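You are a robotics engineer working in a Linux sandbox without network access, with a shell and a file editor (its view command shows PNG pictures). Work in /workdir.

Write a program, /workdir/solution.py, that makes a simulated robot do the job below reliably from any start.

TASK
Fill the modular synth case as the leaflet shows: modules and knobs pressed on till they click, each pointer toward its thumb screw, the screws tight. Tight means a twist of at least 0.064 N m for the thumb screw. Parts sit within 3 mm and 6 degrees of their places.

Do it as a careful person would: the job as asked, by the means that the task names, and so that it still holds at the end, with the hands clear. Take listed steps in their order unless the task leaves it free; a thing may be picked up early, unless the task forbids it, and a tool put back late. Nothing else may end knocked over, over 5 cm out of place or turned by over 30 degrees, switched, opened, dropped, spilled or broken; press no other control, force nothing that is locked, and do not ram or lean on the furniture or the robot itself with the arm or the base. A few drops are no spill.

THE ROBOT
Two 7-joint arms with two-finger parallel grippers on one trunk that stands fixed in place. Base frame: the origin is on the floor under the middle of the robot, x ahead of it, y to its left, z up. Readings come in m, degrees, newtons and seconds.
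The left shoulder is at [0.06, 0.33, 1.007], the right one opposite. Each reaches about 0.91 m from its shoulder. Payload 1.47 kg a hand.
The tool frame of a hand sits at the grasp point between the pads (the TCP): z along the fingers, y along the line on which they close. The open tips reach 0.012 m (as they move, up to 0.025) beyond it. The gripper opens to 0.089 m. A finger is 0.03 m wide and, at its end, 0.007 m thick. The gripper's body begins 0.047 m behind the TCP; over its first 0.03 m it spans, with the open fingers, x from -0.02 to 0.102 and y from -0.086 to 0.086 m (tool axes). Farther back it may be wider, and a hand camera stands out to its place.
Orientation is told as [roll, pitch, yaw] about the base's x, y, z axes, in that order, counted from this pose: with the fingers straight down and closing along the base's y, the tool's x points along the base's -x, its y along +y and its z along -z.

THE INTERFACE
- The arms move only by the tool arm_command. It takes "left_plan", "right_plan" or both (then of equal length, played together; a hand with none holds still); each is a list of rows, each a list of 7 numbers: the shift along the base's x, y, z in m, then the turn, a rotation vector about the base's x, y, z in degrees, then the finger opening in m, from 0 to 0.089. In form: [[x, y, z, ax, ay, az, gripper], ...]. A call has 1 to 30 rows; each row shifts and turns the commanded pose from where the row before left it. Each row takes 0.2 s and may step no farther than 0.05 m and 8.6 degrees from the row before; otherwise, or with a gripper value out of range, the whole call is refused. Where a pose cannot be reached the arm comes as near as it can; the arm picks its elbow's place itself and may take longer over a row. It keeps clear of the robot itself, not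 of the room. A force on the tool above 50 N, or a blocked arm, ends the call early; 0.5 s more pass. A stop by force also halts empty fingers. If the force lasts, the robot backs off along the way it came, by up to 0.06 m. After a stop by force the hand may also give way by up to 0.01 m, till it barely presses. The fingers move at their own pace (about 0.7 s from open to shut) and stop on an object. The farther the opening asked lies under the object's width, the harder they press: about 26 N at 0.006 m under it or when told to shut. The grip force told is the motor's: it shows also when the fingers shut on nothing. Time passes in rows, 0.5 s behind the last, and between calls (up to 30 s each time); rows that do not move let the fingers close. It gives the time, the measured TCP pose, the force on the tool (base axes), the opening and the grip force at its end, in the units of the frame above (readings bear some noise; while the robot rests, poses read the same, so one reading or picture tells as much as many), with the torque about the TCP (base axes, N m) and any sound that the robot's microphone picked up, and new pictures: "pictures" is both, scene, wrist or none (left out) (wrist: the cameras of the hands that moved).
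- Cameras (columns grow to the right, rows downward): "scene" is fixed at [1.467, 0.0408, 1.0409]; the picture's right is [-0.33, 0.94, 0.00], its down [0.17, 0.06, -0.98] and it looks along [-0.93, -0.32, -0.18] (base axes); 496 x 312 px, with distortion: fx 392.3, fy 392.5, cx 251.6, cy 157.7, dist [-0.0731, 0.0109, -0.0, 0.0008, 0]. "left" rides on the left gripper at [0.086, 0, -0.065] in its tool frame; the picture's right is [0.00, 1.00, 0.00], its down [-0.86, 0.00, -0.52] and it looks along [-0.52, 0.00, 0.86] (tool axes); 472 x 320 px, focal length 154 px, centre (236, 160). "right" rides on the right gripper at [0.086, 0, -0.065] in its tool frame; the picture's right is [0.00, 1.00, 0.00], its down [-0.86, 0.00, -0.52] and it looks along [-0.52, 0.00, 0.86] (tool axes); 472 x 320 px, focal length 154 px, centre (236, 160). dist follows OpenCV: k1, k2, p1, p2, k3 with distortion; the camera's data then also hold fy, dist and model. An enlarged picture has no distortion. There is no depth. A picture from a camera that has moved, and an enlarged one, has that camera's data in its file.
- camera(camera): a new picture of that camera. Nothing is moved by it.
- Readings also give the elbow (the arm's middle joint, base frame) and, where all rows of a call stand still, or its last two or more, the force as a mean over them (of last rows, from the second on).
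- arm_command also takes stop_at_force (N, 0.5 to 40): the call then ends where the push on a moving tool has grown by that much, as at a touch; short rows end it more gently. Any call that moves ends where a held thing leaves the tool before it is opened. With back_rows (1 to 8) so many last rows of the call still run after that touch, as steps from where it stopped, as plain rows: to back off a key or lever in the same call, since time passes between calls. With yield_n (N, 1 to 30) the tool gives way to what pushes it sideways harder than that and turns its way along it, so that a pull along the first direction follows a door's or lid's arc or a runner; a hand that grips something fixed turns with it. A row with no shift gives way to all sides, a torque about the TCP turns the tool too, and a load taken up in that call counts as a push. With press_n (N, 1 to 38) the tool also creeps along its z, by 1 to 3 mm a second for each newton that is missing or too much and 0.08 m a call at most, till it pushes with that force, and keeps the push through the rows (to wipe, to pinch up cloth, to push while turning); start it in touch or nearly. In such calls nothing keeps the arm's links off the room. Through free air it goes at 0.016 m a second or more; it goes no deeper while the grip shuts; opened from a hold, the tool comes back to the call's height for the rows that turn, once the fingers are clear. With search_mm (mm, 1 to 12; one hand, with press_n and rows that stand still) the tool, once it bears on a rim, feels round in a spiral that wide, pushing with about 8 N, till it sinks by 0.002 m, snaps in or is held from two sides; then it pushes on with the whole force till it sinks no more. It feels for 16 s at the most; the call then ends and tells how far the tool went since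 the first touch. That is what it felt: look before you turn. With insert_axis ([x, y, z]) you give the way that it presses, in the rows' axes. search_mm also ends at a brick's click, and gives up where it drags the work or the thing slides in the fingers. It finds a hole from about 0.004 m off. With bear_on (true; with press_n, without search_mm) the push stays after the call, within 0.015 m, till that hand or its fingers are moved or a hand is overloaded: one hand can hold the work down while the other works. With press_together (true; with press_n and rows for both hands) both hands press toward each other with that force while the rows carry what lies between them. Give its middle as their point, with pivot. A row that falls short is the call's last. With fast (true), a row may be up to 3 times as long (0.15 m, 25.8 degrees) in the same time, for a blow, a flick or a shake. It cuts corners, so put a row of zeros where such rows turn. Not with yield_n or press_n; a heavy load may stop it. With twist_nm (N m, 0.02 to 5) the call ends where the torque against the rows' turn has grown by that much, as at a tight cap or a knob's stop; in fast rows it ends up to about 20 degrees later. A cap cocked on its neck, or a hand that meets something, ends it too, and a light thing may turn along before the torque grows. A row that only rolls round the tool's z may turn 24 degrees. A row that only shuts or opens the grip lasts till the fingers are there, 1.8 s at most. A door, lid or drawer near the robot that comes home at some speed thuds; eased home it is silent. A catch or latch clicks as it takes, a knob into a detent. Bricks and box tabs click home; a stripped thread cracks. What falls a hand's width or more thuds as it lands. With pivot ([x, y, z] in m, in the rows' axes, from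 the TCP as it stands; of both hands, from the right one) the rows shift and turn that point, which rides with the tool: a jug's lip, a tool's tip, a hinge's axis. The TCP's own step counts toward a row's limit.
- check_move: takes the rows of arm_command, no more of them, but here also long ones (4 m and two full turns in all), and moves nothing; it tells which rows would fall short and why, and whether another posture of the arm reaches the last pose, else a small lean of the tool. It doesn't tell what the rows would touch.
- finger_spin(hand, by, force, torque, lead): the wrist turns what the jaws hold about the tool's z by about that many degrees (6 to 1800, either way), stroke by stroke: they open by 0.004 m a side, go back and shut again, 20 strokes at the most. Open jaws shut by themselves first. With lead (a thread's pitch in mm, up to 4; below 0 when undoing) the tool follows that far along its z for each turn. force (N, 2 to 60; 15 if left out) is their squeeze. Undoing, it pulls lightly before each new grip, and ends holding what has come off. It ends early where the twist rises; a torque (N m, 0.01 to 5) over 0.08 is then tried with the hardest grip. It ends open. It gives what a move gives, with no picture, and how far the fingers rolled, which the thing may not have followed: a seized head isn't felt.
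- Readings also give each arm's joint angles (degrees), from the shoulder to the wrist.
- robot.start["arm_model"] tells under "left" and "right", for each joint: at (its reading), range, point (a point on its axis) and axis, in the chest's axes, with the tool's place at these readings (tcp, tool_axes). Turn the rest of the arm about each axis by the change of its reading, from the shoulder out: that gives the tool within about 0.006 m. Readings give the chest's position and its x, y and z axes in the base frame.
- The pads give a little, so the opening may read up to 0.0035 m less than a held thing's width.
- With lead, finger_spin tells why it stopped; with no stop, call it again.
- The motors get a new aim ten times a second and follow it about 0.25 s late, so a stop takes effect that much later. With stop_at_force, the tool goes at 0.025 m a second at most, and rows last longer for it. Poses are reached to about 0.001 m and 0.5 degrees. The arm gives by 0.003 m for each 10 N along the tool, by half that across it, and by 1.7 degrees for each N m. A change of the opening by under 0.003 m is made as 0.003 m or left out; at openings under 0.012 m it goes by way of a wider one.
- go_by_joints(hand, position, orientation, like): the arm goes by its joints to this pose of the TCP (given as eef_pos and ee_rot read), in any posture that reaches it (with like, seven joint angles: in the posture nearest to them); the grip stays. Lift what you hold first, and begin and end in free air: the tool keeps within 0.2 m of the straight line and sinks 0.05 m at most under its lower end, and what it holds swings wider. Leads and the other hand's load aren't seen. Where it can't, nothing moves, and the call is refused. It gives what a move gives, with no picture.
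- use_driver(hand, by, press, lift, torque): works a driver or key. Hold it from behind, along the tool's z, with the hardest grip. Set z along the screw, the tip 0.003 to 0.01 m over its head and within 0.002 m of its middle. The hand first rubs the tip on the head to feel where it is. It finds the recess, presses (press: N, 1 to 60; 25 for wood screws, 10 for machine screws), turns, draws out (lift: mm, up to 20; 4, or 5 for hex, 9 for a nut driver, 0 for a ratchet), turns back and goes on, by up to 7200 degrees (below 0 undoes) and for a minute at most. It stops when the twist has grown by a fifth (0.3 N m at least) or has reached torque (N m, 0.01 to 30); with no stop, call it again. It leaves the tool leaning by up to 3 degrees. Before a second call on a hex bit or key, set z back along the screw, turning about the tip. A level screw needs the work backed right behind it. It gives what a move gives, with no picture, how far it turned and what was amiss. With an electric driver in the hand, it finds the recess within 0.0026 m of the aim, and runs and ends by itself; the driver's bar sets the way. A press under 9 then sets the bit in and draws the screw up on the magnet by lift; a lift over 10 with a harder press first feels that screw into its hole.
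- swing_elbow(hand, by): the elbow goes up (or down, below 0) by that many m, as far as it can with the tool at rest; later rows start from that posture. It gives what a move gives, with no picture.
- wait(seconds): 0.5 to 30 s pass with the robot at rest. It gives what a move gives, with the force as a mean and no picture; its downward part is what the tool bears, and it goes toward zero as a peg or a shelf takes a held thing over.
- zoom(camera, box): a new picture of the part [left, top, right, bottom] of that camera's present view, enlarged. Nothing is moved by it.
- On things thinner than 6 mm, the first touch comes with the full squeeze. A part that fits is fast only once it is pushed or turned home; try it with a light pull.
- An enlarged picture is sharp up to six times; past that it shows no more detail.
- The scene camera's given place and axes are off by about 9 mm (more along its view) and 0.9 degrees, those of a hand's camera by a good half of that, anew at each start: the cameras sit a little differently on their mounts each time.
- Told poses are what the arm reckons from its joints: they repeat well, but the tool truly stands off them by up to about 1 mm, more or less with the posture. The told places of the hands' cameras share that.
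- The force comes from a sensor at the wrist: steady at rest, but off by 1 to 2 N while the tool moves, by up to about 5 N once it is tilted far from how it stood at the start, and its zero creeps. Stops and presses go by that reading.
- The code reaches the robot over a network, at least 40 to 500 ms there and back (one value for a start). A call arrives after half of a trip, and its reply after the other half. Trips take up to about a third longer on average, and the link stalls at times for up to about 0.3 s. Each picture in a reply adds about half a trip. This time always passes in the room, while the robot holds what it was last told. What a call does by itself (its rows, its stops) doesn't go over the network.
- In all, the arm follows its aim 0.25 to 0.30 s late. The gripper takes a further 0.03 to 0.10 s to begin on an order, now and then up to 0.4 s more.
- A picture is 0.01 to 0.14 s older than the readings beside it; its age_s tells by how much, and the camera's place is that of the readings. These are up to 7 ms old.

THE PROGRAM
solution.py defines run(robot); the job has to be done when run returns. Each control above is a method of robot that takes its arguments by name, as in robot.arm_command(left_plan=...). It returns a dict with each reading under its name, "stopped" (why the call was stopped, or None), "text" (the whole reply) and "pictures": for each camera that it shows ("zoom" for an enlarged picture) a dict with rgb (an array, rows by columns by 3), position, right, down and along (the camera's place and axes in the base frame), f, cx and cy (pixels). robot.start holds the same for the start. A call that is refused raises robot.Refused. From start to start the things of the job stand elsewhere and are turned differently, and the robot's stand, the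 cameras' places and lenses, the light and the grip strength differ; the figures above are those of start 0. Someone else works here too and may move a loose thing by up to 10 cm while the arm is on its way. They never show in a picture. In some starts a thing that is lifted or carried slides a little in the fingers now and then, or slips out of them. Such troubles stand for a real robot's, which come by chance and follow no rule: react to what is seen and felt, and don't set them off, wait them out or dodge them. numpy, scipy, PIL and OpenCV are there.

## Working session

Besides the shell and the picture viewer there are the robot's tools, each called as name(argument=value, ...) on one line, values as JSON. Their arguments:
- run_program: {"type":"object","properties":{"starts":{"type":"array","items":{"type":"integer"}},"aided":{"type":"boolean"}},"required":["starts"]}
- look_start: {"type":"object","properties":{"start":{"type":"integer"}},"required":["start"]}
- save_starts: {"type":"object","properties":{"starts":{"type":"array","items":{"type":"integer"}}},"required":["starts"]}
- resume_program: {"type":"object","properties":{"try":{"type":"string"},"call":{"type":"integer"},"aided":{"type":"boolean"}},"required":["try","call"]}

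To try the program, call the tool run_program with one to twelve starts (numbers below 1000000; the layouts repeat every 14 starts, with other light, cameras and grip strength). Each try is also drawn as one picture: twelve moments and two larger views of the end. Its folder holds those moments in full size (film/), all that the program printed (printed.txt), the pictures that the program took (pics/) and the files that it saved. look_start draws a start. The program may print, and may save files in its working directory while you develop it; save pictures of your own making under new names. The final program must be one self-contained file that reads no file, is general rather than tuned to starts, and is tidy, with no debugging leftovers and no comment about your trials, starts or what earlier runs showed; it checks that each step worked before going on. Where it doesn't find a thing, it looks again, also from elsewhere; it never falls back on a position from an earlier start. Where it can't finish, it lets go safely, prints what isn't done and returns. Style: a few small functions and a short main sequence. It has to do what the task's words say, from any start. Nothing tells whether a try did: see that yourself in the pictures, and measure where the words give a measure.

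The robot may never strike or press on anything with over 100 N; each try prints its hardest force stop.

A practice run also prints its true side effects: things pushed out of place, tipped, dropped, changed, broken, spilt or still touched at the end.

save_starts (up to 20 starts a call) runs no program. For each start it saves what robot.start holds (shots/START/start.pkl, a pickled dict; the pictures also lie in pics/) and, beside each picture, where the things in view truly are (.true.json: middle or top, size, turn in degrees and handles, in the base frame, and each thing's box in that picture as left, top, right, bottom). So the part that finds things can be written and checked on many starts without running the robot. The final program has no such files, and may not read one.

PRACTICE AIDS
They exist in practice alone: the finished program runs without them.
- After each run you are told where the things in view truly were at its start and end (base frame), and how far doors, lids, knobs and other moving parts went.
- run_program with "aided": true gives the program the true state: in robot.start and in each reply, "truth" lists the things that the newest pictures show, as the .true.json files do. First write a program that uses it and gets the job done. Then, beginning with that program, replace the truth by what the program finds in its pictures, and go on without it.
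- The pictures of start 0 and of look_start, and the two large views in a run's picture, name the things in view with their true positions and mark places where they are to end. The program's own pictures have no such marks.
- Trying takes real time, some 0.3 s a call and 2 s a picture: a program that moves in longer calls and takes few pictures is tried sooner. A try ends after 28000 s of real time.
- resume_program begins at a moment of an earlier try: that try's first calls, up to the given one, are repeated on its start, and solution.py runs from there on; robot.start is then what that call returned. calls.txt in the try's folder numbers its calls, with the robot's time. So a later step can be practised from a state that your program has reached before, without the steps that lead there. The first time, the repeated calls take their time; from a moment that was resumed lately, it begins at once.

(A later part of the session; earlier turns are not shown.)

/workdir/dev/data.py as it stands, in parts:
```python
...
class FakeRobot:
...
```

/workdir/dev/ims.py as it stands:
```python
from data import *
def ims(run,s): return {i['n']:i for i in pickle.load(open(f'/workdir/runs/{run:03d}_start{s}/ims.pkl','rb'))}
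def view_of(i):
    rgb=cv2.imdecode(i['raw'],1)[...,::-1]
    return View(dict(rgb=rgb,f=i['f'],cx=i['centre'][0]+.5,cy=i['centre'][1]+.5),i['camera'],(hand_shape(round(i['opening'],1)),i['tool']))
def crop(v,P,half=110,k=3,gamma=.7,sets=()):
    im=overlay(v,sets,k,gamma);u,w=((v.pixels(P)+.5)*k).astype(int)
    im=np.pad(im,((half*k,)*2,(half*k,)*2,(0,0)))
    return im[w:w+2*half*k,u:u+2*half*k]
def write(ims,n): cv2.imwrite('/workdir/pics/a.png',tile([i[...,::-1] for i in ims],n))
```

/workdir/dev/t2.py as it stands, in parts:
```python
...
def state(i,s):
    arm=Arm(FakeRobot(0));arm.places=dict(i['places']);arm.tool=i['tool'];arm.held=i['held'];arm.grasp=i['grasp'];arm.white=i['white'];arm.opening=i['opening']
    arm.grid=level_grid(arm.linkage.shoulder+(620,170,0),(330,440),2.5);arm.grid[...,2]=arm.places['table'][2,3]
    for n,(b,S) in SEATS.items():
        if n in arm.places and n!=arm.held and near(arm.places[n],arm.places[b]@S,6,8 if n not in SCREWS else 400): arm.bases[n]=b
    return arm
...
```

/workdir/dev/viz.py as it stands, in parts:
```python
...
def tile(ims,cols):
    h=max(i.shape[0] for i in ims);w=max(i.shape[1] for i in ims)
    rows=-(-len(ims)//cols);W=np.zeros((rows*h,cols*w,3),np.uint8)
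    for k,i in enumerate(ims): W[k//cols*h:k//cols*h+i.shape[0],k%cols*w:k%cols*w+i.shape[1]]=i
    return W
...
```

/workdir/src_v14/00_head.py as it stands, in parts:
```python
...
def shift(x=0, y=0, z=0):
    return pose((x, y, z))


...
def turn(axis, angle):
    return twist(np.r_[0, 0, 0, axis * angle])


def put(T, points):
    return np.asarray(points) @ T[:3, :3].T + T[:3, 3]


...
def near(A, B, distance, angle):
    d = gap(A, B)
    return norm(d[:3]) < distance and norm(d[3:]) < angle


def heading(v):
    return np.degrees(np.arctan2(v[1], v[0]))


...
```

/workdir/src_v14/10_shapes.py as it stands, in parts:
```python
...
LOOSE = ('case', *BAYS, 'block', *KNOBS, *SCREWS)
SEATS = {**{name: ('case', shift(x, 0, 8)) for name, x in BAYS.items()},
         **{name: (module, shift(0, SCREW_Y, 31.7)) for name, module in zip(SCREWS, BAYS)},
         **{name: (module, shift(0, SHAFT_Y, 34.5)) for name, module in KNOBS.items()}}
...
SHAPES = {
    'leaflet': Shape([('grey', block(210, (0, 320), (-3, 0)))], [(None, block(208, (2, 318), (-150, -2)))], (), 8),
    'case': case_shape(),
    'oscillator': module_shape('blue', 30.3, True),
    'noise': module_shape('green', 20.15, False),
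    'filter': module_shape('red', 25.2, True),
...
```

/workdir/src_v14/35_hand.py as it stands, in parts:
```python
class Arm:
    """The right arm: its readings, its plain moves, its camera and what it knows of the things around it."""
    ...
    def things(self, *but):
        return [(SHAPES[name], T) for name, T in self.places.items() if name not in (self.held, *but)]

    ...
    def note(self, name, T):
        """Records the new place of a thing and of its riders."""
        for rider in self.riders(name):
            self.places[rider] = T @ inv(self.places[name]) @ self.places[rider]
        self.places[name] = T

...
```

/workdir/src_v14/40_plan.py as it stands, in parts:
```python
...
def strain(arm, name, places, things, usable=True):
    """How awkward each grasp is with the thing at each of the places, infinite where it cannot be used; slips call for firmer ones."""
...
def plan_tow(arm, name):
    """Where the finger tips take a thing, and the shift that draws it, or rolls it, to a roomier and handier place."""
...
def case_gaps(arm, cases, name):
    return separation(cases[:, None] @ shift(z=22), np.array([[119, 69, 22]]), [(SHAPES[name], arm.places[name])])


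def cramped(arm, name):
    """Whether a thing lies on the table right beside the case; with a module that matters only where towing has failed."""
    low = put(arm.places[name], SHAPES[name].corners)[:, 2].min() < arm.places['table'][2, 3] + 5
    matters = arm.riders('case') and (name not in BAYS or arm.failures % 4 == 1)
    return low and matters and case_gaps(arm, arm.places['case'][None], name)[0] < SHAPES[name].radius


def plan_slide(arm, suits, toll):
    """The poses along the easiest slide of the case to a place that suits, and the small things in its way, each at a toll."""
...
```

View /workdir/runs/053_start838/film.png

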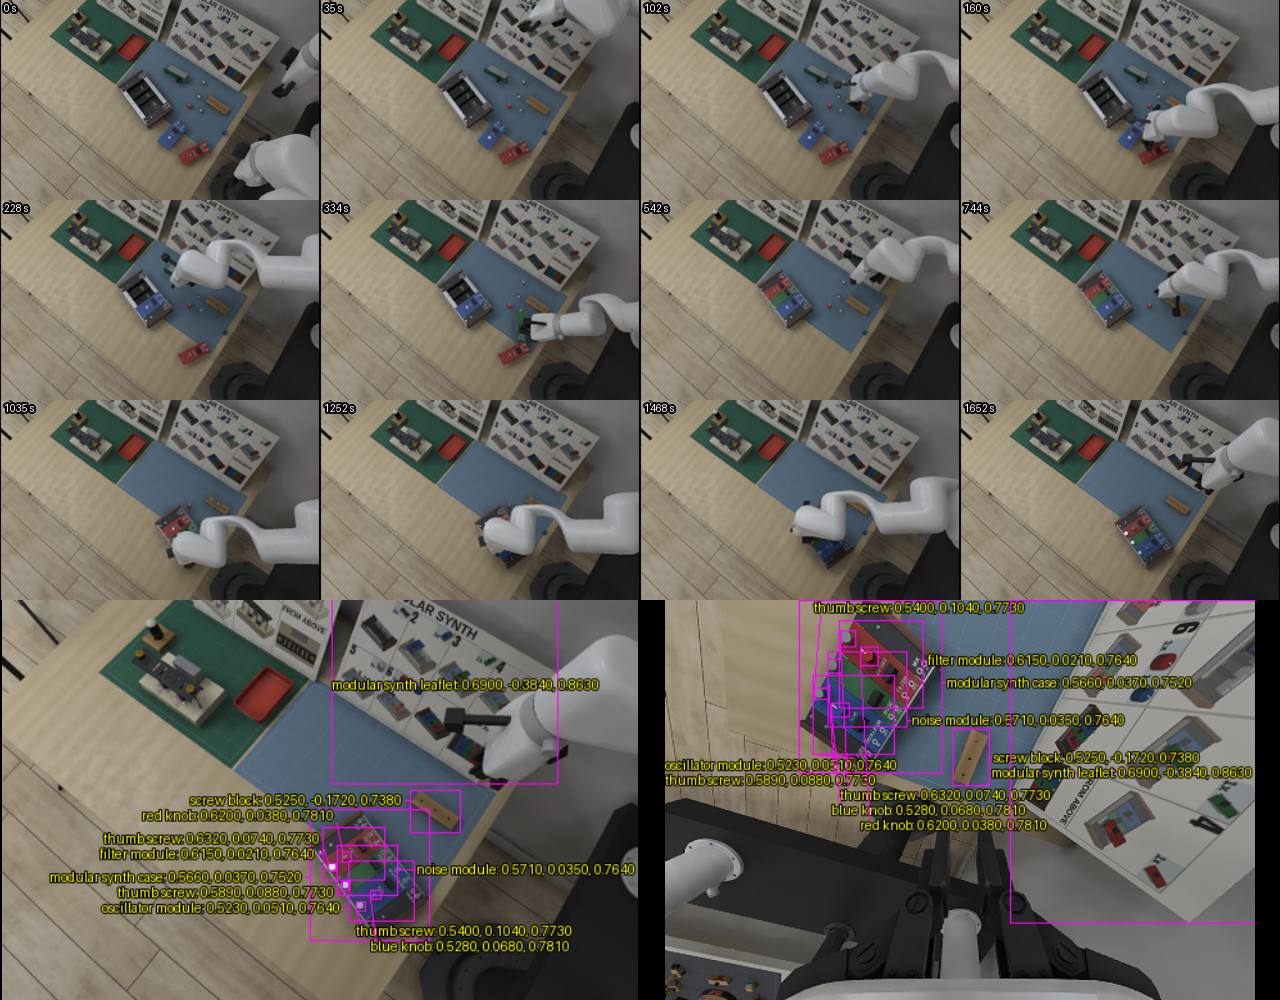

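run_program(starts=[901,902,903,904,905,906,907,908,909,910,911,912])

```text
start 901: the program ran to its end; ended at 1624 s after 649 calls; force stops 0; side effects: none; picture: runs/054_start901/film.png
truly, at the start (base frame, m): modular synth case middle [0.702, -0.209, 0.752], turned -97.0 degrees; oscillator module middle [0.558, -0.258, 0.756], turned 178.0 degrees; noise module middle [0.906, -0.16, 0.75], turned 165.0 degrees; filter module middle [0.457, -0.199, 0.756], turned -157.0 degrees; thumb screw middle [0.438, -0.4, 0.738], turned 27.0 degrees; thumb screw middle [0.47, -0.304, 0.738], turned -146.0 degrees; thumb screw middle [0.729, -0.389, 0.738], turned 85.0 degrees; blue knob middle [0.49, -0.42, 0.738], turned 94.0 degrees; red knob middle [0.573, -0.455, 0.738], turned 151.0 degrees; screw block middle [0.525, -0.372, 0.738], turned 180.0 degrees; modular synth leaflet middle [0.69, -0.584, 0.863], turned 180.0 degrees
truly, at the end (base frame, m): modular synth case middle [0.683, -0.211, 0.752], turned -98.0 degrees; oscillator module middle [0.69, -0.166, 0.764], turned -98.0 degrees; noise module middle [0.683, -0.216, 0.764], turned -98.0 degrees; filter module middle [0.676, -0.261, 0.764], turned -99.0 degrees; thumb screw middle [0.731, -0.269, 0.773], turned 66.0 degrees; thumb screw middle [0.738, -0.224, 0.773], turned 113.0 degrees; thumb screw middle [0.745, -0.174, 0.773], turned 115.0 degrees; blue knob middle [0.708, -0.168, 0.781], turned -98.0 degrees; red knob middle [0.694, -0.264, 0.781], turned -99.0 degrees; screw block middle [0.525, -0.373, 0.738], turned -180.0 degrees

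start 902: the program ran to its end; ended at 5924 s after 3476 calls; force stops 0; side effects: none; picture: runs/054_start902/film.png
truly, at the start (base frame, m): modular synth case middle [0.748, -0.2, 0.752], turned -168.0 degrees; oscillator module middle [0.553, -0.169, 0.756], turned 177.0 degrees; noise module middle [0.929, -0.27, 0.756], turned 180.0 degrees; filter module middle [0.491, 0.006, 0.756], turned 157.0 degrees; thumb screw middle [0.532, -0.349, 0.738], turned -129.0 degrees; thumb screw middle [0.578, -0.329, 0.738], turned 161.0 degrees; thumb screw middle [0.718, -0.078, 0.738], turned -29.0 degrees; blue knob middle [0.703, -0.348, 0.738], turned -123.0 degrees; red knob middle [0.419, -0.259, 0.738], turned 69.0 degrees; modular synth leaflet middle [0.69, -0.484, 0.863], turned 180.0 degrees; screw block middle [0.525, -0.272, 0.738], turned 180.0 degrees
truly, at the end (base frame, m): modular synth case middle [0.696, -0.158, 0.752], turned -168.0 degrees; oscillator module middle [0.741, -0.148, 0.764], turned -168.0 degrees; noise module middle [0.692, -0.159, 0.764], turned -168.0 degrees; filter module middle [0.646, -0.168, 0.764], turned -168.0 degrees; thumb screw middle [0.703, -0.213, 0.773], turned 124.0 degrees; thumb screw middle [0.752, -0.203, 0.773], turned 91.0 degrees; thumb screw middle [1.015, -0.003, 0.738], turned -161.0 degrees; blue knob middle [0.703, -0.348, 0.738], turned -123.0 degrees; red knob middle [0.419, -0.259, 0.738], turned 69.0 degrees; screw block middle [0.525, -0.272, 0.738], turned 180.0 degrees; modular synth leaflet middle [0.702, -0.48, 0.863], turned 179.0 degrees
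Stopped, as the screw 3 was not found. Not done: screw 3, blue knob, red knob

start 903: the program ran to its end; ended at 1271 s after 623 calls; force stops 0; side effects: none; picture: runs/054_start903/film.png
truly, at the start (base frame, m): modular synth case middle [0.77, -0.239, 0.752], turned -92.0 degrees; oscillator module middle [0.568, -0.139, 0.756], turned 3.0 degrees; noise module middle [0.906, -0.2, 0.75], turned -7.0 degrees; filter module middle [0.471, -0.165, 0.756], turned 165.0 degrees; thumb screw middle [0.478, -0.323, 0.738], turned 15.0 degrees; thumb screw middle [0.631, -0.186, 0.738], turned 101.0 degrees; thumb screw middle [0.69, -0.072, 0.738], turned 136.0 degrees; blue knob middle [0.521, -0.347, 0.738], turned 7.0 degrees; red knob middle [0.665, -0.142, 0.738], turned -16.0 degrees; modular synth leaflet middle [0.69, -0.484, 0.863], turned 180.0 degrees; screw block middle [0.525, -0.272, 0.738], turned 180.0 degrees
truly, at the end (base frame, m): modular synth case middle [0.77, -0.239, 0.752], turned -92.0 degrees; oscillator module middle [0.771, -0.194, 0.764], turned -92.0 degrees; noise module middle [0.87, -0.296, 0.75], turned -8.0 degrees; filter module middle [0.471, -0.165, 0.756], turned 165.0 degrees; thumb screw middle [0.478, -0.323, 0.738], turned 15.0 degrees; thumb screw middle [0.631, -0.186, 0.738], turned 101.0 degrees; thumb screw middle [0.69, -0.072, 0.738], turned 136.0 degrees; blue knob middle [0.521, -0.347, 0.738], turned 7.0 degrees; red knob middle [0.665, -0.142, 0.738], turned -16.0 degrees; screw block middle [0.525, -0.272, 0.738], turned 180.0 degrees; modular synth leaflet middle [0.69, -0.484, 0.863], turned 180.0 degrees
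Stopped, as the noise was taken anew too often. Not done: noise, filter, screw 1, screw 2, screw 3, blue knob, red knob

start 904: the program ran to its end; ended at 1489 s after 653 calls; force stops 0; side effects: none; picture: runs/054_start904/film.png
truly, at the start (base frame, m): modular synth case middle [0.726, -0.079, 0.752], turned 77.0 degrees; oscillator module middle [0.583, -0.073, 0.756], turned 177.0 degrees; noise module middle [0.87, -0.295, 0.75], turned 112.0 degrees; filter module middle [0.458, -0.156, 0.756], turned 170.0 degrees; thumb screw middle [0.556, 0.037, 0.738], turned 178.0 degrees; thumb screw middle [0.632, -0.282, 0.738], turned -8.0 degrees; thumb screw middle [0.761, -0.348, 0.738], turned -48.0 degrees; blue knob middle [0.726, -0.268, 0.738], turned 171.0 degrees; red knob middle [0.626, -0.339, 0.738], turned 124.0 degrees; screw block middle [0.525, -0.272, 0.738], turned 180.0 degrees; modular synth leaflet middle [0.7, -0.484, 0.863], turned 180.0 degrees
truly, at the end (base frame, m): modular synth case middle [0.725, -0.08, 0.752], turned 77.0 degrees; oscillator module middle [0.715, -0.124, 0.764], turned 77.0 degrees; noise module middle [0.726, -0.075, 0.764], turned 77.0 degrees; filter module middle [0.736, -0.03, 0.764], turned 77.0 degrees; thumb screw middle [0.66, -0.112, 0.773], turned 127.0 degrees; thumb screw middle [0.671, -0.063, 0.773], turned 129.0 degrees; thumb screw middle [0.681, -0.018, 0.773], turned 109.0 degrees; blue knob middle [0.697, -0.12, 0.781], turned 78.0 degrees; red knob middle [0.718, -0.026, 0.781], turned 77.0 degrees; screw block middle [0.525, -0.272, 0.738], turned -180.0 degrees; modular synth leaflet middle [0.7, -0.484, 0.863], turned 180.0 degrees

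start 905: the program ran to its end; ended at 1556 s after 652 calls; force stops 0; side effects: none; picture: runs/054_start905/film.png
truly, at the start (base frame, m): modular synth case middle [0.738, -0.286, 0.752], turned 180.0 degrees; oscillator module middle [0.566, -0.255, 0.756], turned -180.0 degrees; noise module middle [0.919, -0.25, 0.75], turned 6.0 degrees; filter module middle [0.493, -0.234, 0.756], turned -179.0 degrees; thumb screw middle [0.731, -0.411, 0.738], turned 6.0 degrees; thumb screw middle [0.664, -0.411, 0.738], turned -109.0 degrees; thumb screw middle [0.536, -0.44, 0.738], turned -113.0 degrees; blue knob middle [0.615, -0.442, 0.738], turned 61.0 degrees; red knob middle [0.698, -0.061, 0.738], turned -40.0 degrees; screw block middle [0.525, -0.372, 0.738], turned 180.0 degrees; modular synth leaflet middle [0.688, -0.578, 0.863], turned 178.0 degrees
truly, at the end (base frame, m): modular synth case middle [0.718, -0.278, 0.752], turned -180.0 degrees; oscillator module middle [0.763, -0.278, 0.764], turned 180.0 degrees; noise module middle [0.713, -0.278, 0.764], turned -180.0 degrees; filter module middle [0.667, -0.278, 0.764], turned 180.0 degrees; thumb screw middle [0.764, -0.334, 0.773], turned 92.0 degrees; thumb screw middle [0.713, -0.334, 0.773], turned 68.0 degrees; thumb screw middle [0.667, -0.334, 0.773], turned 104.0 degrees; blue knob middle [0.763, -0.296, 0.781], turned 180.0 degrees; red knob middle [0.667, -0.296, 0.781], turned -179.0 degrees; screw block middle [0.525, -0.372, 0.738], turned 180.0 degrees

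start 906: the program ran to its end; ended at 1533 s after 699 calls; force stops 0; side effects: none; picture: runs/054_start906/film.png
truly, at the start (base frame, m): modular synth case middle [0.748, -0.183, 0.752], turned -74.0 degrees; oscillator module middle [0.575, -0.165, 0.756], turned -164.0 degrees; noise module middle [0.911, -0.333, 0.756], turned -170.0 degrees; filter module middle [0.48, -0.261, 0.756], turned 175.0 degrees; thumb screw middle [0.784, -0.343, 0.738], turned -92.0 degrees; thumb screw middle [0.486, -0.443, 0.738], turned 58.0 degrees; thumb screw middle [0.416, -0.295, 0.738], turned 70.0 degrees; blue knob middle [0.436, -0.161, 0.738], turned -79.0 degrees; red knob middle [0.682, -0.382, 0.738], turned 86.0 degrees; screw block middle [0.525, -0.372, 0.738], turned 180.0 degrees; modular synth leaflet middle [0.69, -0.584, 0.863], turned 180.0 degrees
truly, at the end (base frame, m): modular synth case middle [0.686, -0.176, 0.752], turned -74.0 degrees; oscillator module middle [0.673, -0.132, 0.764], turned -74.0 degrees; noise module middle [0.687, -0.18, 0.764], turned -74.0 degrees; filter module middle [0.699, -0.224, 0.764], turned -74.0 degrees; thumb screw middle [0.753, -0.209, 0.773], turned -94.0 degrees; thumb screw middle [0.741, -0.165, 0.773], turned 106.0 degrees; thumb screw middle [0.727, -0.117, 0.773], turned 109.0 degrees; blue knob middle [0.691, -0.127, 0.781], turned -74.0 degrees; red knob middle [0.717, -0.219, 0.781], turned -76.0 degrees; screw block middle [0.525, -0.373, 0.738], turned -180.0 degrees

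start 907: the program ran to its end; ended at 1404 s after 613 calls; force stops 0; side effects: none; picture: runs/054_start907/film.png
truly, at the start (base frame, m): modular synth case middle [0.687, -0.316, 0.752], turned 88.0 degrees; oscillator module middle [0.671, -0.089, 0.756], turned -177.0 degrees; noise module middle [0.882, -0.22, 0.75], turned 51.0 degrees; filter module middle [0.545, -0.163, 0.756], turned -179.0 degrees; thumb screw middle [0.432, -0.412, 0.738], turned 162.0 degrees; thumb screw middle [0.498, -0.425, 0.738], turned 116.0 degrees; thumb screw middle [0.552, -0.31, 0.738], turned -13.0 degrees; blue knob middle [0.545, -0.431, 0.738], turned -17.0 degrees; red knob middle [0.545, -0.272, 0.738], turned 171.0 degrees; screw block middle [0.525, -0.372, 0.738], turned 180.0 degrees; modular synth leaflet middle [0.704, -0.57, 0.863], turned 178.0 degrees
truly, at the end (base frame, m): modular synth case middle [0.686, -0.316, 0.752], turned 88.0 degrees; oscillator module middle [0.684, -0.361, 0.764], turned 88.0 degrees; noise module middle [0.686, -0.31, 0.765], turned 88.0 degrees; filter module middle [0.688, -0.265, 0.764], turned 88.0 degrees; thumb screw middle [0.628, -0.359, 0.773], turned 94.0 degrees; thumb screw middle [0.63, -0.309, 0.773], turned 134.0 degrees; thumb screw middle [0.632, -0.263, 0.773], turned 120.0 degrees; blue knob middle [0.666, -0.361, 0.781], turned 88.0 degrees; red knob middle [0.67, -0.264, 0.781], turned 88.0 degrees; screw block middle [0.526, -0.372, 0.738], turned -180.0 degrees

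start 908: the program ran to its end; ended at 1452 s after 646 calls; force stops 0; side effects: none; picture: runs/054_start908/film.png
truly, at the start (base frame, m): modular synth case middle [0.806, -0.001, 0.752], turned -16.0 degrees; oscillator module middle [0.61, 0.059, 0.756], turned -5.0 degrees; noise module middle [0.758, -0.179, 0.75], turned -84.0 degrees; filter module middle [0.492, 0.068, 0.756], turned -27.0 degrees; thumb screw middle [0.619, -0.159, 0.738], turned -10.0 degrees; thumb screw middle [0.567, -0.109, 0.738], turned 11.0 degrees; thumb screw middle [0.633, -0.228, 0.738], turned -41.0 degrees; blue knob middle [0.431, -0.086, 0.738], turned 108.0 degrees; red knob middle [0.623, -0.094, 0.738], turned -123.0 degrees; screw block middle [0.525, -0.172, 0.738], turned 180.0 degrees; modular synth leaflet middle [0.69, -0.384, 0.863], turned 180.0 degrees
truly, at the end (base frame, m): modular synth case middle [0.564, 0.037, 0.752], turned -18.0 degrees; oscillator module middle [0.52, 0.051, 0.764], turned -18.0 degrees; noise module middle [0.569, 0.035, 0.764], turned -18.0 degrees; filter module middle [0.612, 0.021, 0.764], turned -18.0 degrees; thumb screw middle [0.586, 0.088, 0.773], turned 122.0 degrees; thumb screw middle [0.538, 0.104, 0.773], turned 123.0 degrees; thumb screw middle [0.63, 0.074, 0.773], turned 120.0 degrees; blue knob middle [0.526, 0.068, 0.781], turned -19.0 degrees; red knob middle [0.618, 0.038, 0.781], turned -19.0 degrees; screw block middle [0.525, -0.172, 0.738], turned 180.0 degrees; modular synth leaflet middle [0.69, -0.384, 0.863], turned 180.0 degrees

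start 909: the program ran to its end; ended at 1575 s after 691 calls; force stops 0; side effects: none; picture: runs/054_start909/film.png
truly, at the start (base frame, m): modular synth case middle [0.754, -0.237, 0.752], turned 5.0 degrees; oscillator module middle [0.585, -0.052, 0.756], turned -159.0 degrees; noise module middle [0.928, -0.292, 0.756], turned 168.0 degrees; filter module middle [0.463, -0.048, 0.756], turned 172.0 degrees; thumb screw middle [0.589, -0.324, 0.738], turned -157.0 degrees; thumb screw middle [0.483, -0.346, 0.738], turned -39.0 degrees; thumb screw middle [0.702, -0.03, 0.738], turned 175.0 degrees; blue knob middle [0.734, -0.345, 0.738], turned -174.0 degrees; red knob middle [0.425, -0.405, 0.738], turned 32.0 degrees; screw block middle [0.525, -0.272, 0.738], turned 180.0 degrees; modular synth leaflet middle [0.692, -0.475, 0.863], turned -180.0 degrees
truly, at the end (base frame, m): modular synth case middle [0.709, -0.214, 0.752], turned 20.0 degrees; oscillator module middle [0.666, -0.23, 0.764], turned 20.0 degrees; noise module middle [0.714, -0.213, 0.764], turned 21.0 degrees; filter module middle [0.757, -0.197, 0.764], turned 21.0 degrees; thumb screw middle [0.647, -0.178, 0.773], turned 123.0 degrees; thumb screw middle [0.695, -0.16, 0.773], turned 122.0 degrees; thumb screw middle [0.738, -0.144, 0.773], turned 113.0 degrees; blue knob middle [0.66, -0.213, 0.781], turned 21.0 degrees; red knob middle [0.75, -0.18, 0.781], turned 21.0 degrees; screw block middle [0.526, -0.273, 0.738], turned -180.0 degrees; modular synth leaflet middle [0.692, -0.476, 0.863], turned -180.0 degrees

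start 910: the program ran to its end; ended at 1409 s after 648 calls; force stops 0; side effects: none; picture: runs/054_start910/film.png
truly, at the start (base frame, m): modular synth case middle [0.758, -0.198, 0.752], turned -63.0 degrees; oscillator module middle [0.587, -0.245, 0.756], turned -178.0 degrees; noise module middle [0.921, -0.282, 0.756], turned 174.0 degrees; filter module middle [0.479, -0.23, 0.756], turned -155.0 degrees; thumb screw middle [0.628, -0.421, 0.738], turned -29.0 degrees; thumb screw middle [0.679, -0.392, 0.738], turned 66.0 degrees; thumb screw middle [0.578, -0.42, 0.738], turned 106.0 degrees; blue knob middle [0.499, -0.454, 0.738], turned 6.0 degrees; red knob middle [0.422, -0.411, 0.738], turned -91.0 degrees; screw block middle [0.525, -0.372, 0.738], turned 180.0 degrees; modular synth leaflet middle [0.693, -0.582, 0.863], turned -180.0 degrees
truly, at the end (base frame, m): modular synth case middle [0.678, -0.186, 0.752], turned -64.0 degrees; oscillator module middle [0.658, -0.145, 0.764], turned -64.0 degrees; noise module middle [0.68, -0.19, 0.764], turned -63.0 degrees; filter module middle [0.7, -0.231, 0.764], turned -64.0 degrees; thumb screw middle [0.73, -0.166, 0.773], turned 112.0 degrees; thumb screw middle [0.75, -0.207, 0.773], turned 109.0 degrees; thumb screw middle [0.708, -0.12, 0.773], turned 125.0 degrees; blue knob middle [0.674, -0.137, 0.781], turned -65.0 degrees; red knob middle [0.716, -0.224, 0.781], turned -65.0 degrees; screw block middle [0.522, -0.372, 0.738], turned 179.0 degrees

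start 911: the program ran to its end; ended at 1385 s after 591 calls; force stops 0; side effects: none; picture: runs/054_start911/film.png
truly, at the start (base frame, m): modular synth case middle [0.744, -0.173, 0.752], turned -169.0 degrees; oscillator module middle [0.559, -0.117, 0.756], turned -179.0 degrees; noise module middle [0.93, -0.301, 0.756], turned -180.0 degrees; filter module middle [0.486, -0.121, 0.756], turned -180.0 degrees; thumb screw middle [0.475, -0.331, 0.738], turned 64.0 degrees; thumb screw middle [0.589, -0.328, 0.738], turned -140.0 degrees; thumb screw middle [0.528, -0.02, 0.738], turned -18.0 degrees; blue knob middle [0.772, -0.345, 0.738], turned -62.0 degrees; red knob middle [0.708, -0.346, 0.738], turned 49.0 degrees; screw block middle [0.525, -0.272, 0.738], turned 180.0 degrees; modular synth leaflet middle [0.69, -0.484, 0.863], turned 180.0 degrees
truly, at the end (base frame, m): modular synth case middle [0.705, -0.168, 0.752], turned -175.0 degrees; oscillator module middle [0.751, -0.164, 0.764], turned -175.0 degrees; noise module middle [0.7, -0.168, 0.764], turned -176.0 degrees; filter module middle [0.655, -0.172, 0.765], turned -175.0 degrees; thumb screw middle [0.659, -0.228, 0.773], turned 110.0 degrees; thumb screw middle [0.755, -0.22, 0.773], turned 83.0 degrees; thumb screw middle [0.705, -0.224, 0.773], turned 113.0 degrees; blue knob middle [0.753, -0.182, 0.781], turned -174.0 degrees; red knob middle [0.656, -0.19, 0.781], turned -176.0 degrees; screw block middle [0.525, -0.272, 0.738], turned 180.0 degrees; modular synth leaflet middle [0.69, -0.484, 0.863], turned 180.0 degrees

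start 912: the program ran to its end; ended at 1827 s after 769 calls; force stops 0; side effects: none; picture: runs/054_start912/film.png
truly, at the start (base frame, m): modular synth case middle [0.776, -0.121, 0.752], turned -180.0 degrees; oscillator module middle [0.617, 0.033, 0.756], turned -167.0 degrees; noise module middle [0.74, -0.263, 0.75], turned 90.0 degrees; filter module middle [0.502, 0.093, 0.756], turned -146.0 degrees; thumb screw middle [0.502, -0.28, 0.738], turned 21.0 degrees; thumb screw middle [0.606, -0.133, 0.738], turned -29.0 degrees; thumb screw middle [0.44, -0.231, 0.738], turned 97.0 degrees; blue knob middle [0.608, -0.268, 0.738], turned 128.0 degrees; red knob middle [0.57, -0.082, 0.738], turned 95.0 degrees; screw block middle [0.525, -0.222, 0.738], turned 180.0 degrees
truly, at the end (base frame, m): modular synth case middle [0.714, -0.146, 0.752], turned 171.0 degrees; oscillator module middle [0.759, -0.153, 0.764], turned 171.0 degrees; noise module middle [0.709, -0.145, 0.764], turned 171.0 degrees; filter module middle [0.664, -0.138, 0.764], turned 171.0 degrees; thumb screw middle [0.655, -0.193, 0.773], turned 53.0 degrees; thumb screw middle [0.751, -0.208, 0.773], turned 111.0 degrees; thumb screw middle [0.7, -0.2, 0.773], turned 79.0 degrees; blue knob middle [0.756, -0.17, 0.781], turned 172.0 degrees; red knob middle [0.661, -0.156, 0.781], turned 173.0 degrees; screw block middle [0.525, -0.222, 0.738], turned -180.0 degrees; modular synth leaflet middle [0.709, -0.43, 0.863], turned 179.0 degrees
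```

```bash
cd /workdir; ls runs/054_start903 runs/054_start903/pics | head -20; ls runs/054_start903/pics | wc -l; sed -n '100,175p' runs/054_start903/calls.txt | cut -c1-220
```

```text
runs/054_start903:
calls.txt
film
film.png
pics
printed.txt
solution.py

runs/054_start903/pics:
000_left.json
000_left.png
000_right.json
000_right.png
000_scene.json
000_scene.png
022_zoom.json
022_zoom.png
023_zoom.json
023_zoom.png
027_zoom.json
176
100 203.6 s arm_command
101 205.5 s arm_command
102 205.9 s zoom
103 206.4 s zoom
104 208.9 s arm_command
105 209.3 s zoom
106 209.8 s zoom
107 211.9 s arm_command
108 213.8 s arm_command
109 214.2 s zoom
110 217.1 s arm_command
111 217.5 s zoom
112 220.4 s arm_command
113 220.7 s zoom
114 222.8 s arm_command
115 224.7 s arm_command
116 225.1 s zoom
117 225.6 s zoom
118 242.1 s arm_command
119 243.9 s arm_command
120 244.3 s zoom
121 248.0 s arm_command
122 248.4 s zoom
123 251.5 s arm_command
124 253.4 s arm_command
125 253.8 s zoom
126 270.2 s arm_command
127 272.1 s arm_command
128 274.0 s arm_command
129 275.9 s arm_command
130 277.4 s arm_command
131 278.9 s arm_command
132 279.2 s zoom
133 283.2 s arm_command
134 284.4 s arm_command
135 286.1 s arm_command
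136 287.3 s arm_command
137 289.1 s arm_command
138 291.1 s arm_command
139 292.9 s arm_command
140 294.8 s arm_command
141 296.5 s arm_command
142 296.9 s zoom
143 299.2 s arm_command
144 300.7 s arm_command
145 301.1 s zoom
146 301.7 s zoom
147 303.8 s arm_command
148 305.3 s arm_command
149 306.8 s arm_command
150 309.7 s arm_command
151 312.0 s arm_command
152 330.4 s arm_command
153 331.9 s arm_command
154 333.2 s arm_command
155 334.6 s arm_command
156 335.9 s arm_command
157 338.0 s arm_command
158 339.9 s arm_command
159 340.3 s zoom
160 343.3 s arm_command
161 343.7 s zoom
162 345.8 s arm_command
163 346.2 s zoom
164 349.7 s arm_command
165 350.1 s zoom
166 353.8 s arm_command
167 355.7 s arm_command
168 357.6 s arm_command
169 357.9 s zoom
170 377.4 s arm_command
171 377.8 s zoom
172 380.1 s arm_command
173 382.0 s arm_command
174 383.9 s arm_command
175 385.8 s arm_command
```

View /workdir/runs/054_start903/film.png

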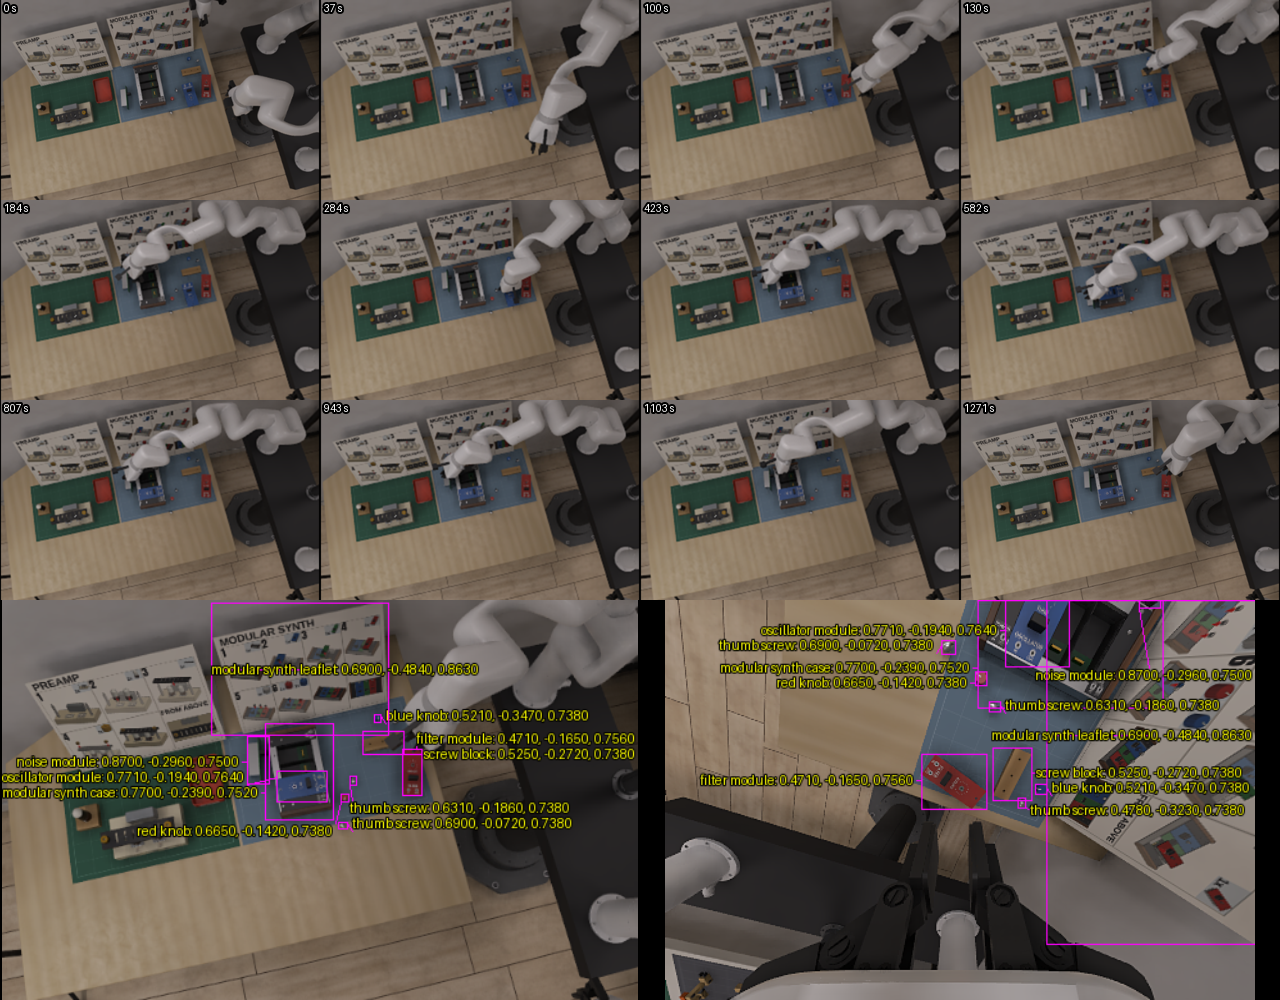

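```bash
cd /workdir && export OMP_NUM_THREADS=1 && python - <<'E'
import sys,glob,cv2,json,numpy as np
sys.path.insert(0,'dev')
from viz import tile
fs=sorted(glob.glob('runs/054_start903/pics/*_zoom.png'))
fs=[f for f in fs if int(f.split('/')[-1][:3])>=150]
print(len(fs),[int(f.split('/')[-1][:3]) for f in fs])
sel=fs[:16]+fs[16::4][:20]
ims=[]
for f in sel:
    im=cv2.resize(cv2.imread(f),(315,213));cv2.putText(im,f.split('/')[-1][:3],(4,16),0,.6,(0,255,255),2);ims.append(im)
cv2.imwrite('pics/a.png',tile(ims,6))
E
cat runs/054_start903/pics/022_zoom.json | head -c 600; echo; cat dev/surv.py | head -50
```

```text
50 [151, 159, 170, 174, 175, 189, 191, 193, 196, 200, 203, 211, 216, 229, 246, 260, 276, 291, 309, 312, 319, 322, 336, 352, 366, 380, 392, 409, 412, 423, 435, 446, 460, 471, 488, 491, 505, 516, 530, 543, 557, 573, 576, 583, 587, 599, 614, 628, 643, 659]
{"position": [0.5615, 0.1785, 1.1384], "right": [0.9058, -0.4237, -0.0017], "down": [-0.4117, -0.8793, -0.2394], "along": [0.0999, 0.2175, -0.9709], "f": 765.8, "cx": 555.2, "cy": -117.6, "age_s": 0.029}
from ims import *
import os
def cam_of(j):
    axes=Rotation.from_matrix(np.transpose([j['right'],j['down'],j['along']])).as_matrix()
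    return pose(np.multiply(j['position'],1000),axes)
def surv(run,s,first=10,n=9):
    d=f'/workdir/runs/{run:03d}_start{s}/'
    I=ims(run,s);i=I[min(I)];M=inv(i['tool'])@i['camera']
    arm=Arm(FakeRobot(s)) if os.path.exists(f'/workdir/shots/{s}') else Arm(FakeRobot(0))
    M0=arm.mount
    fs=[f for f in sorted(glob.glob(d+'pics/*_zoom.json')) if int(os.path.basename(f).split('_')[0])>=first][:n]
    views=[]
    for f in fs:
        j=json.load(open(f));tool=cam_of(j)@inv(M0);j['rgb']=cv2.imread(f[:-4]+'png')[...,::-1]
        views.append(View(j,tool@M,(hand_shape(88),tool)))
    arm.mount=M;arm.white=i['white'];arm.places=dict(i['places'])
    arm.grid=level_grid(arm.linkage.shoulder+(620,170,0),(330,440),2.5);arm.grid[...,2]=arm.places['table'][2,3]
    return arm,views
if __name__=='__main__':
    arm,views=surv(int(sys.argv[1]),int(sys.argv[2]),int(sys.argv[3]),int(sys.argv[4]))
    write([v.rgb.astype(np.uint8) for v in views],3)
def survey_calls(run,s):
    """call numbers of the first survey's zooms"""
    z=[int(l.split()[0]) for l in open(f'/workdir/runs/{run:03d}_start{s}/calls.txt') if 'zoom' in l]
    return z[3:12]
def first_survey(run,s):
    arm,views=surv(run,s,0,12)
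    return arm,views[3:]
def surveys(run,s): return [(S['call'],[view_of(v) for v in S['views']]) for S in pickle.load(open(f'/workdir/runs/{run:03d}_start{s}/surveys.pkl','rb'))]
```

View /workdir/pics/a.png

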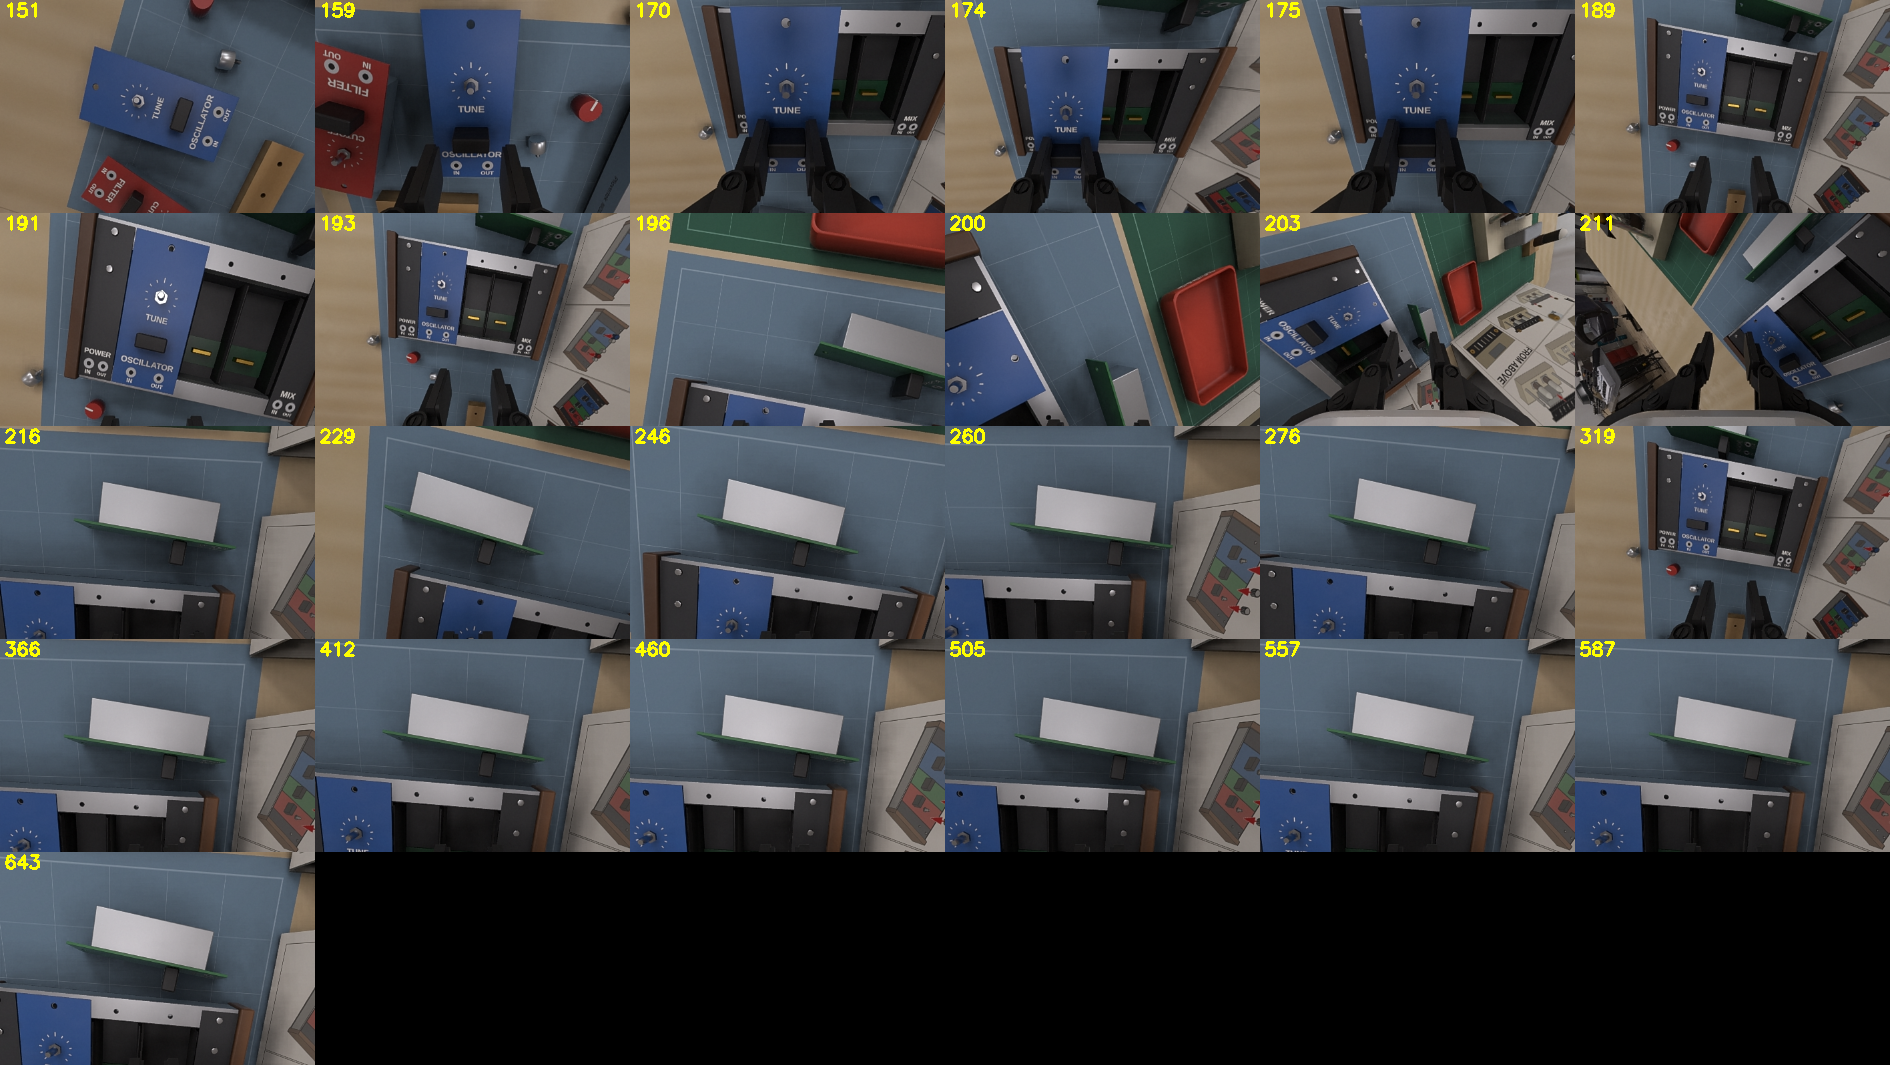

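save_starts(starts=[902,903])

```text
shots/902: start.pkl, pics/000_scene.true.json, pics/000_right.true.json, pics/000_left.true.json
shots/903: start.pkl, pics/000_scene.true.json, pics/000_right.true.json, pics/000_left.true.json
```

```bash
cd /workdir/dev && export OMP_NUM_THREADS=1 && cat > t66.py <<'E'
from t2 import *
import time
np.set_printoptions(precision=1,suppress=True,linewidth=200)
def make():
    I=ims(52,833)
    i=next(i for i in I.values() if i['name']=='noise' and near(i['places']['oscillator'],i['places']['case']@SEATS['oscillator'][1],6,8))
    arm=state(i,0);arm.linkage=Arm(FakeRobot(903)).linkage
    arm.bench=ConvexHull(np.vstack([put(I[60]['places'][n] if 60 in I and n in I[60]['places'] else arm.places[n],SHAPES[n].corners) for n in LOOSE])[:,:2]).equations
    return arm
def setn(arm,x,y,dyaw=0):
    T=arm.places['noise'];m=put(T,SHAPES['noise'].middle)
    arm.places['noise']=shift(x,y,m[2])@turn(Z,dyaw)@shift(*-m)@T
if __name__=='__main__':
    arm=make()
    for n,T in arm.places.items(): print(n,put(T,SHAPES[n].middle),round(heading(T[:3,0])))
    print(arm.bases,arm.linkage.shoulder)
    for x,y in ((885,-280),(870,-296),(885,-200),(875,-240)):
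        setn(arm,x,y)
        arm.failures=0
        t=time.time();tk=strain(arm,'noise',[arm.places['noise']],arm.things('noise'))[0]
        print((x,y),'grasps',np.isfinite(tk).sum(),'gap',case_gaps(arm,arm.places['case'][None],'noise'),round(time.time()-t,1))
        arm.failures=1
        print(' cramped',cramped(arm,'noise'))
        try:
            way,bl=plan_slide(arm,lambda c:case_gaps(arm,c,'noise')>SHAPES['noise'].radius+22,np.inf);print(' slide',len(way),way[-1][:3,3],heading(way[-1][:3,0]))
        except Trouble as e: print(' ',e)
        try:
            way,bl=plan_slide(arm,lambda c:case_gaps(arm,c,'noise')>SHAPES['noise'].radius+22,150);print(' slide toll',len(way),way[-1][:3,3],heading(way[-1][:3,0]),bl)
        except Trouble as e: print(' ',e)
        tool,w=plan_tow(arm,'noise');print(' tow',w)
E
python t66.py
```

```text
table [  0.    0.  477.6] 0
leaflet [ 695.1 -539.2  820.3] 180
wall [ 695.1 -834.1  729.6] 180
fence [1695.1 -539.2  820.3] 180
case [ 769.9 -238.3  752.5] -92
oscillator [ 771.2 -193.1  764.5] -92
noise [ 907.6 -200.1  749.4] -9
filter [ 472.6 -162.6  755.4] 163
block [ 527.6 -270.1  737.6] 180
blue knob [ 521.5 -346.7  737.9] 9
red knob [ 665.1 -141.5  737.8] -15
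screw 1 [ 478.3 -323.7  737.2] 15
screw 2 [ 631.8 -185.2  737.2] -88
screw 3 [690.  -71.4 737.3] -65
{'oscillator': 'case'} [  59.8 -330.  1007.1]
(885, -280) grasps 0 gap [17.3] 8.4
 cramped True
 slide 35 [863.   17.3 730.5] -132.35710447063036
 slide toll 29 [769.9 -14.3 730.5] -91.55710443438535 ['screw 3']
 tow [ 0. 90.  0.]
(870, -296) grasps 0 gap [2.7] 0.1
 cramped True
 slide 35 [905.9  -2.7 730.5] -173.15710450440966
 slide toll 28 [769.9 -22.3 730.5] -91.55710443438535 ['screw 3']
 tow [ -0. -25.   0.]
(885, -200) grasps 0 gap [15.1] 0.1
 cramped True
  there is no room to draw the case
 slide toll 35 [722.7  29.6 730.5] -91.55710443438535 ['screw 3', 'red knob']
 tow [ 0. 70.  0.]
(875, -240) grasps 0 gap [6.2] 0.1
 cramped True
  there is no room to draw the case
 slide toll 35 [769.9  33.7 730.5] -91.55710443438535 ['screw 3']
 tow [ 0. 95.  0.]
```

```bash
cd /workdir/dev && export OMP_NUM_THREADS=1 && cat > t67.py <<'E'
from t66 import *
arm=make();C=arm.places['case']
for x,y in ((885,-280),(870,-296),(885,-200),(875,-240)):
    setn(arm,x,y);out=[]
    for dx,dy in ((-15,0),(-30,0),(-45,0),(-60,0),(-80,0),(0,100),(0,140),(0,180),(0,220)):
        arm.note('case',shift(dx,dy)@C)
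        tk=strain(arm,'noise',[arm.places['noise']],arm.things('noise'))[0]
        out.append((dx,dy,int(case_gaps(arm,arm.places['case'][None],'noise')[0]),int(np.isfinite(tk).sum())))
    print((x,y),out)
E
python t67.py; cd ..; python - <<'E'
import sys,glob,cv2,json,numpy as np
sys.path.insert(0,'dev')
from viz import tile
fs=sorted(glob.glob('runs/054_start902/pics/*_zoom.png'),key=lambda f:int(f.split('/')[-1].split('_')[0]))
n=lambda f:int(f.split('/')[-1].split('_')[0])
print(len(fs),[n(f) for f in fs][:140])
sel=[f for f in fs if n(f)>235][:42]
ims=[]
for f in sel:
    im=cv2.resize(cv2.imread(f),(270,183));cv2.putText(im,str(n(f)),(4,16),0,.6,(0,255,255),2);ims.append(im)
cv2.imwrite('pics/a.png',tile(ims,7))
E
```

```text
(885, -280) [(-15, 0, 32, 5), (-30, 0, 47, 12), (-45, 0, 20, 12), (-60, 0, 33, 12), (-80, 0, 35, 12), (0, 100, 35, 3), (0, 140, 27, 21), (0, 180, 57, 21), (0, 220, 91, 21)]
(870, -296) [(-15, 0, 17, 0), (-30, 0, 32, 7), (-45, 0, 47, 13), (-60, 0, 21, 13), (-80, 0, 27, 16), (0, 100, 32, 8), (0, 140, 29, 25), (0, 180, 62, 25), (0, 220, 97, 25)]
(885, -200) [(-15, 0, 30, 2), (-30, 0, 45, 8), (-45, 0, 60, 6), (-60, 0, 21, 10), (-80, 0, 26, 11), (0, 100, 17, 0), (0, 140, 19, 0), (0, 180, 35, 3), (0, 220, 27, 21)]
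(875, -240) [(-15, 0, 21, 0), (-30, 0, 36, 7), (-45, 0, 51, 11), (-60, 0, 66, 11), (-80, 0, 37, 11), (0, 100, 9, 0), (0, 140, 30, 3), (0, 180, 20, 21), (0, 220, 52, 21)]
759 [22, 23, 26, 32, 33, 37, 38, 41, 44, 46, 50, 51, 56, 61, 67, 75, 83, 89, 92, 96, 100, 105, 110, 116, 123, 124, 126, 127, 131, 133, 135, 138, 139, 143, 145, 148, 154, 164, 166, 167, 181, 183, 185, 188, 195, 205, 207, 208, 222, 224, 226, 229, 236, 245, 249, 250, 262, 264, 269, 274, 281, 289, 302, 308, 325, 330, 336, 338, 346, 348, 353, 357, 365, 369, 370, 375, 376, 379, 381, 384, 387, 388, 392, 396, 400, 405, 409, 413, 418, 422, 428, 432, 441, 450, 464, 470, 475, 477, 485, 488, 492, 496, 500, 505, 506, 508, 509, 512, 514, 516, 519, 520, 525, 529, 533, 537, 541, 545, 558, 563, 567, 569, 574, 580, 589, 593, 598, 599, 601, 602, 605, 607, 610, 613, 614, 619, 623, 627, 632, 644]
```

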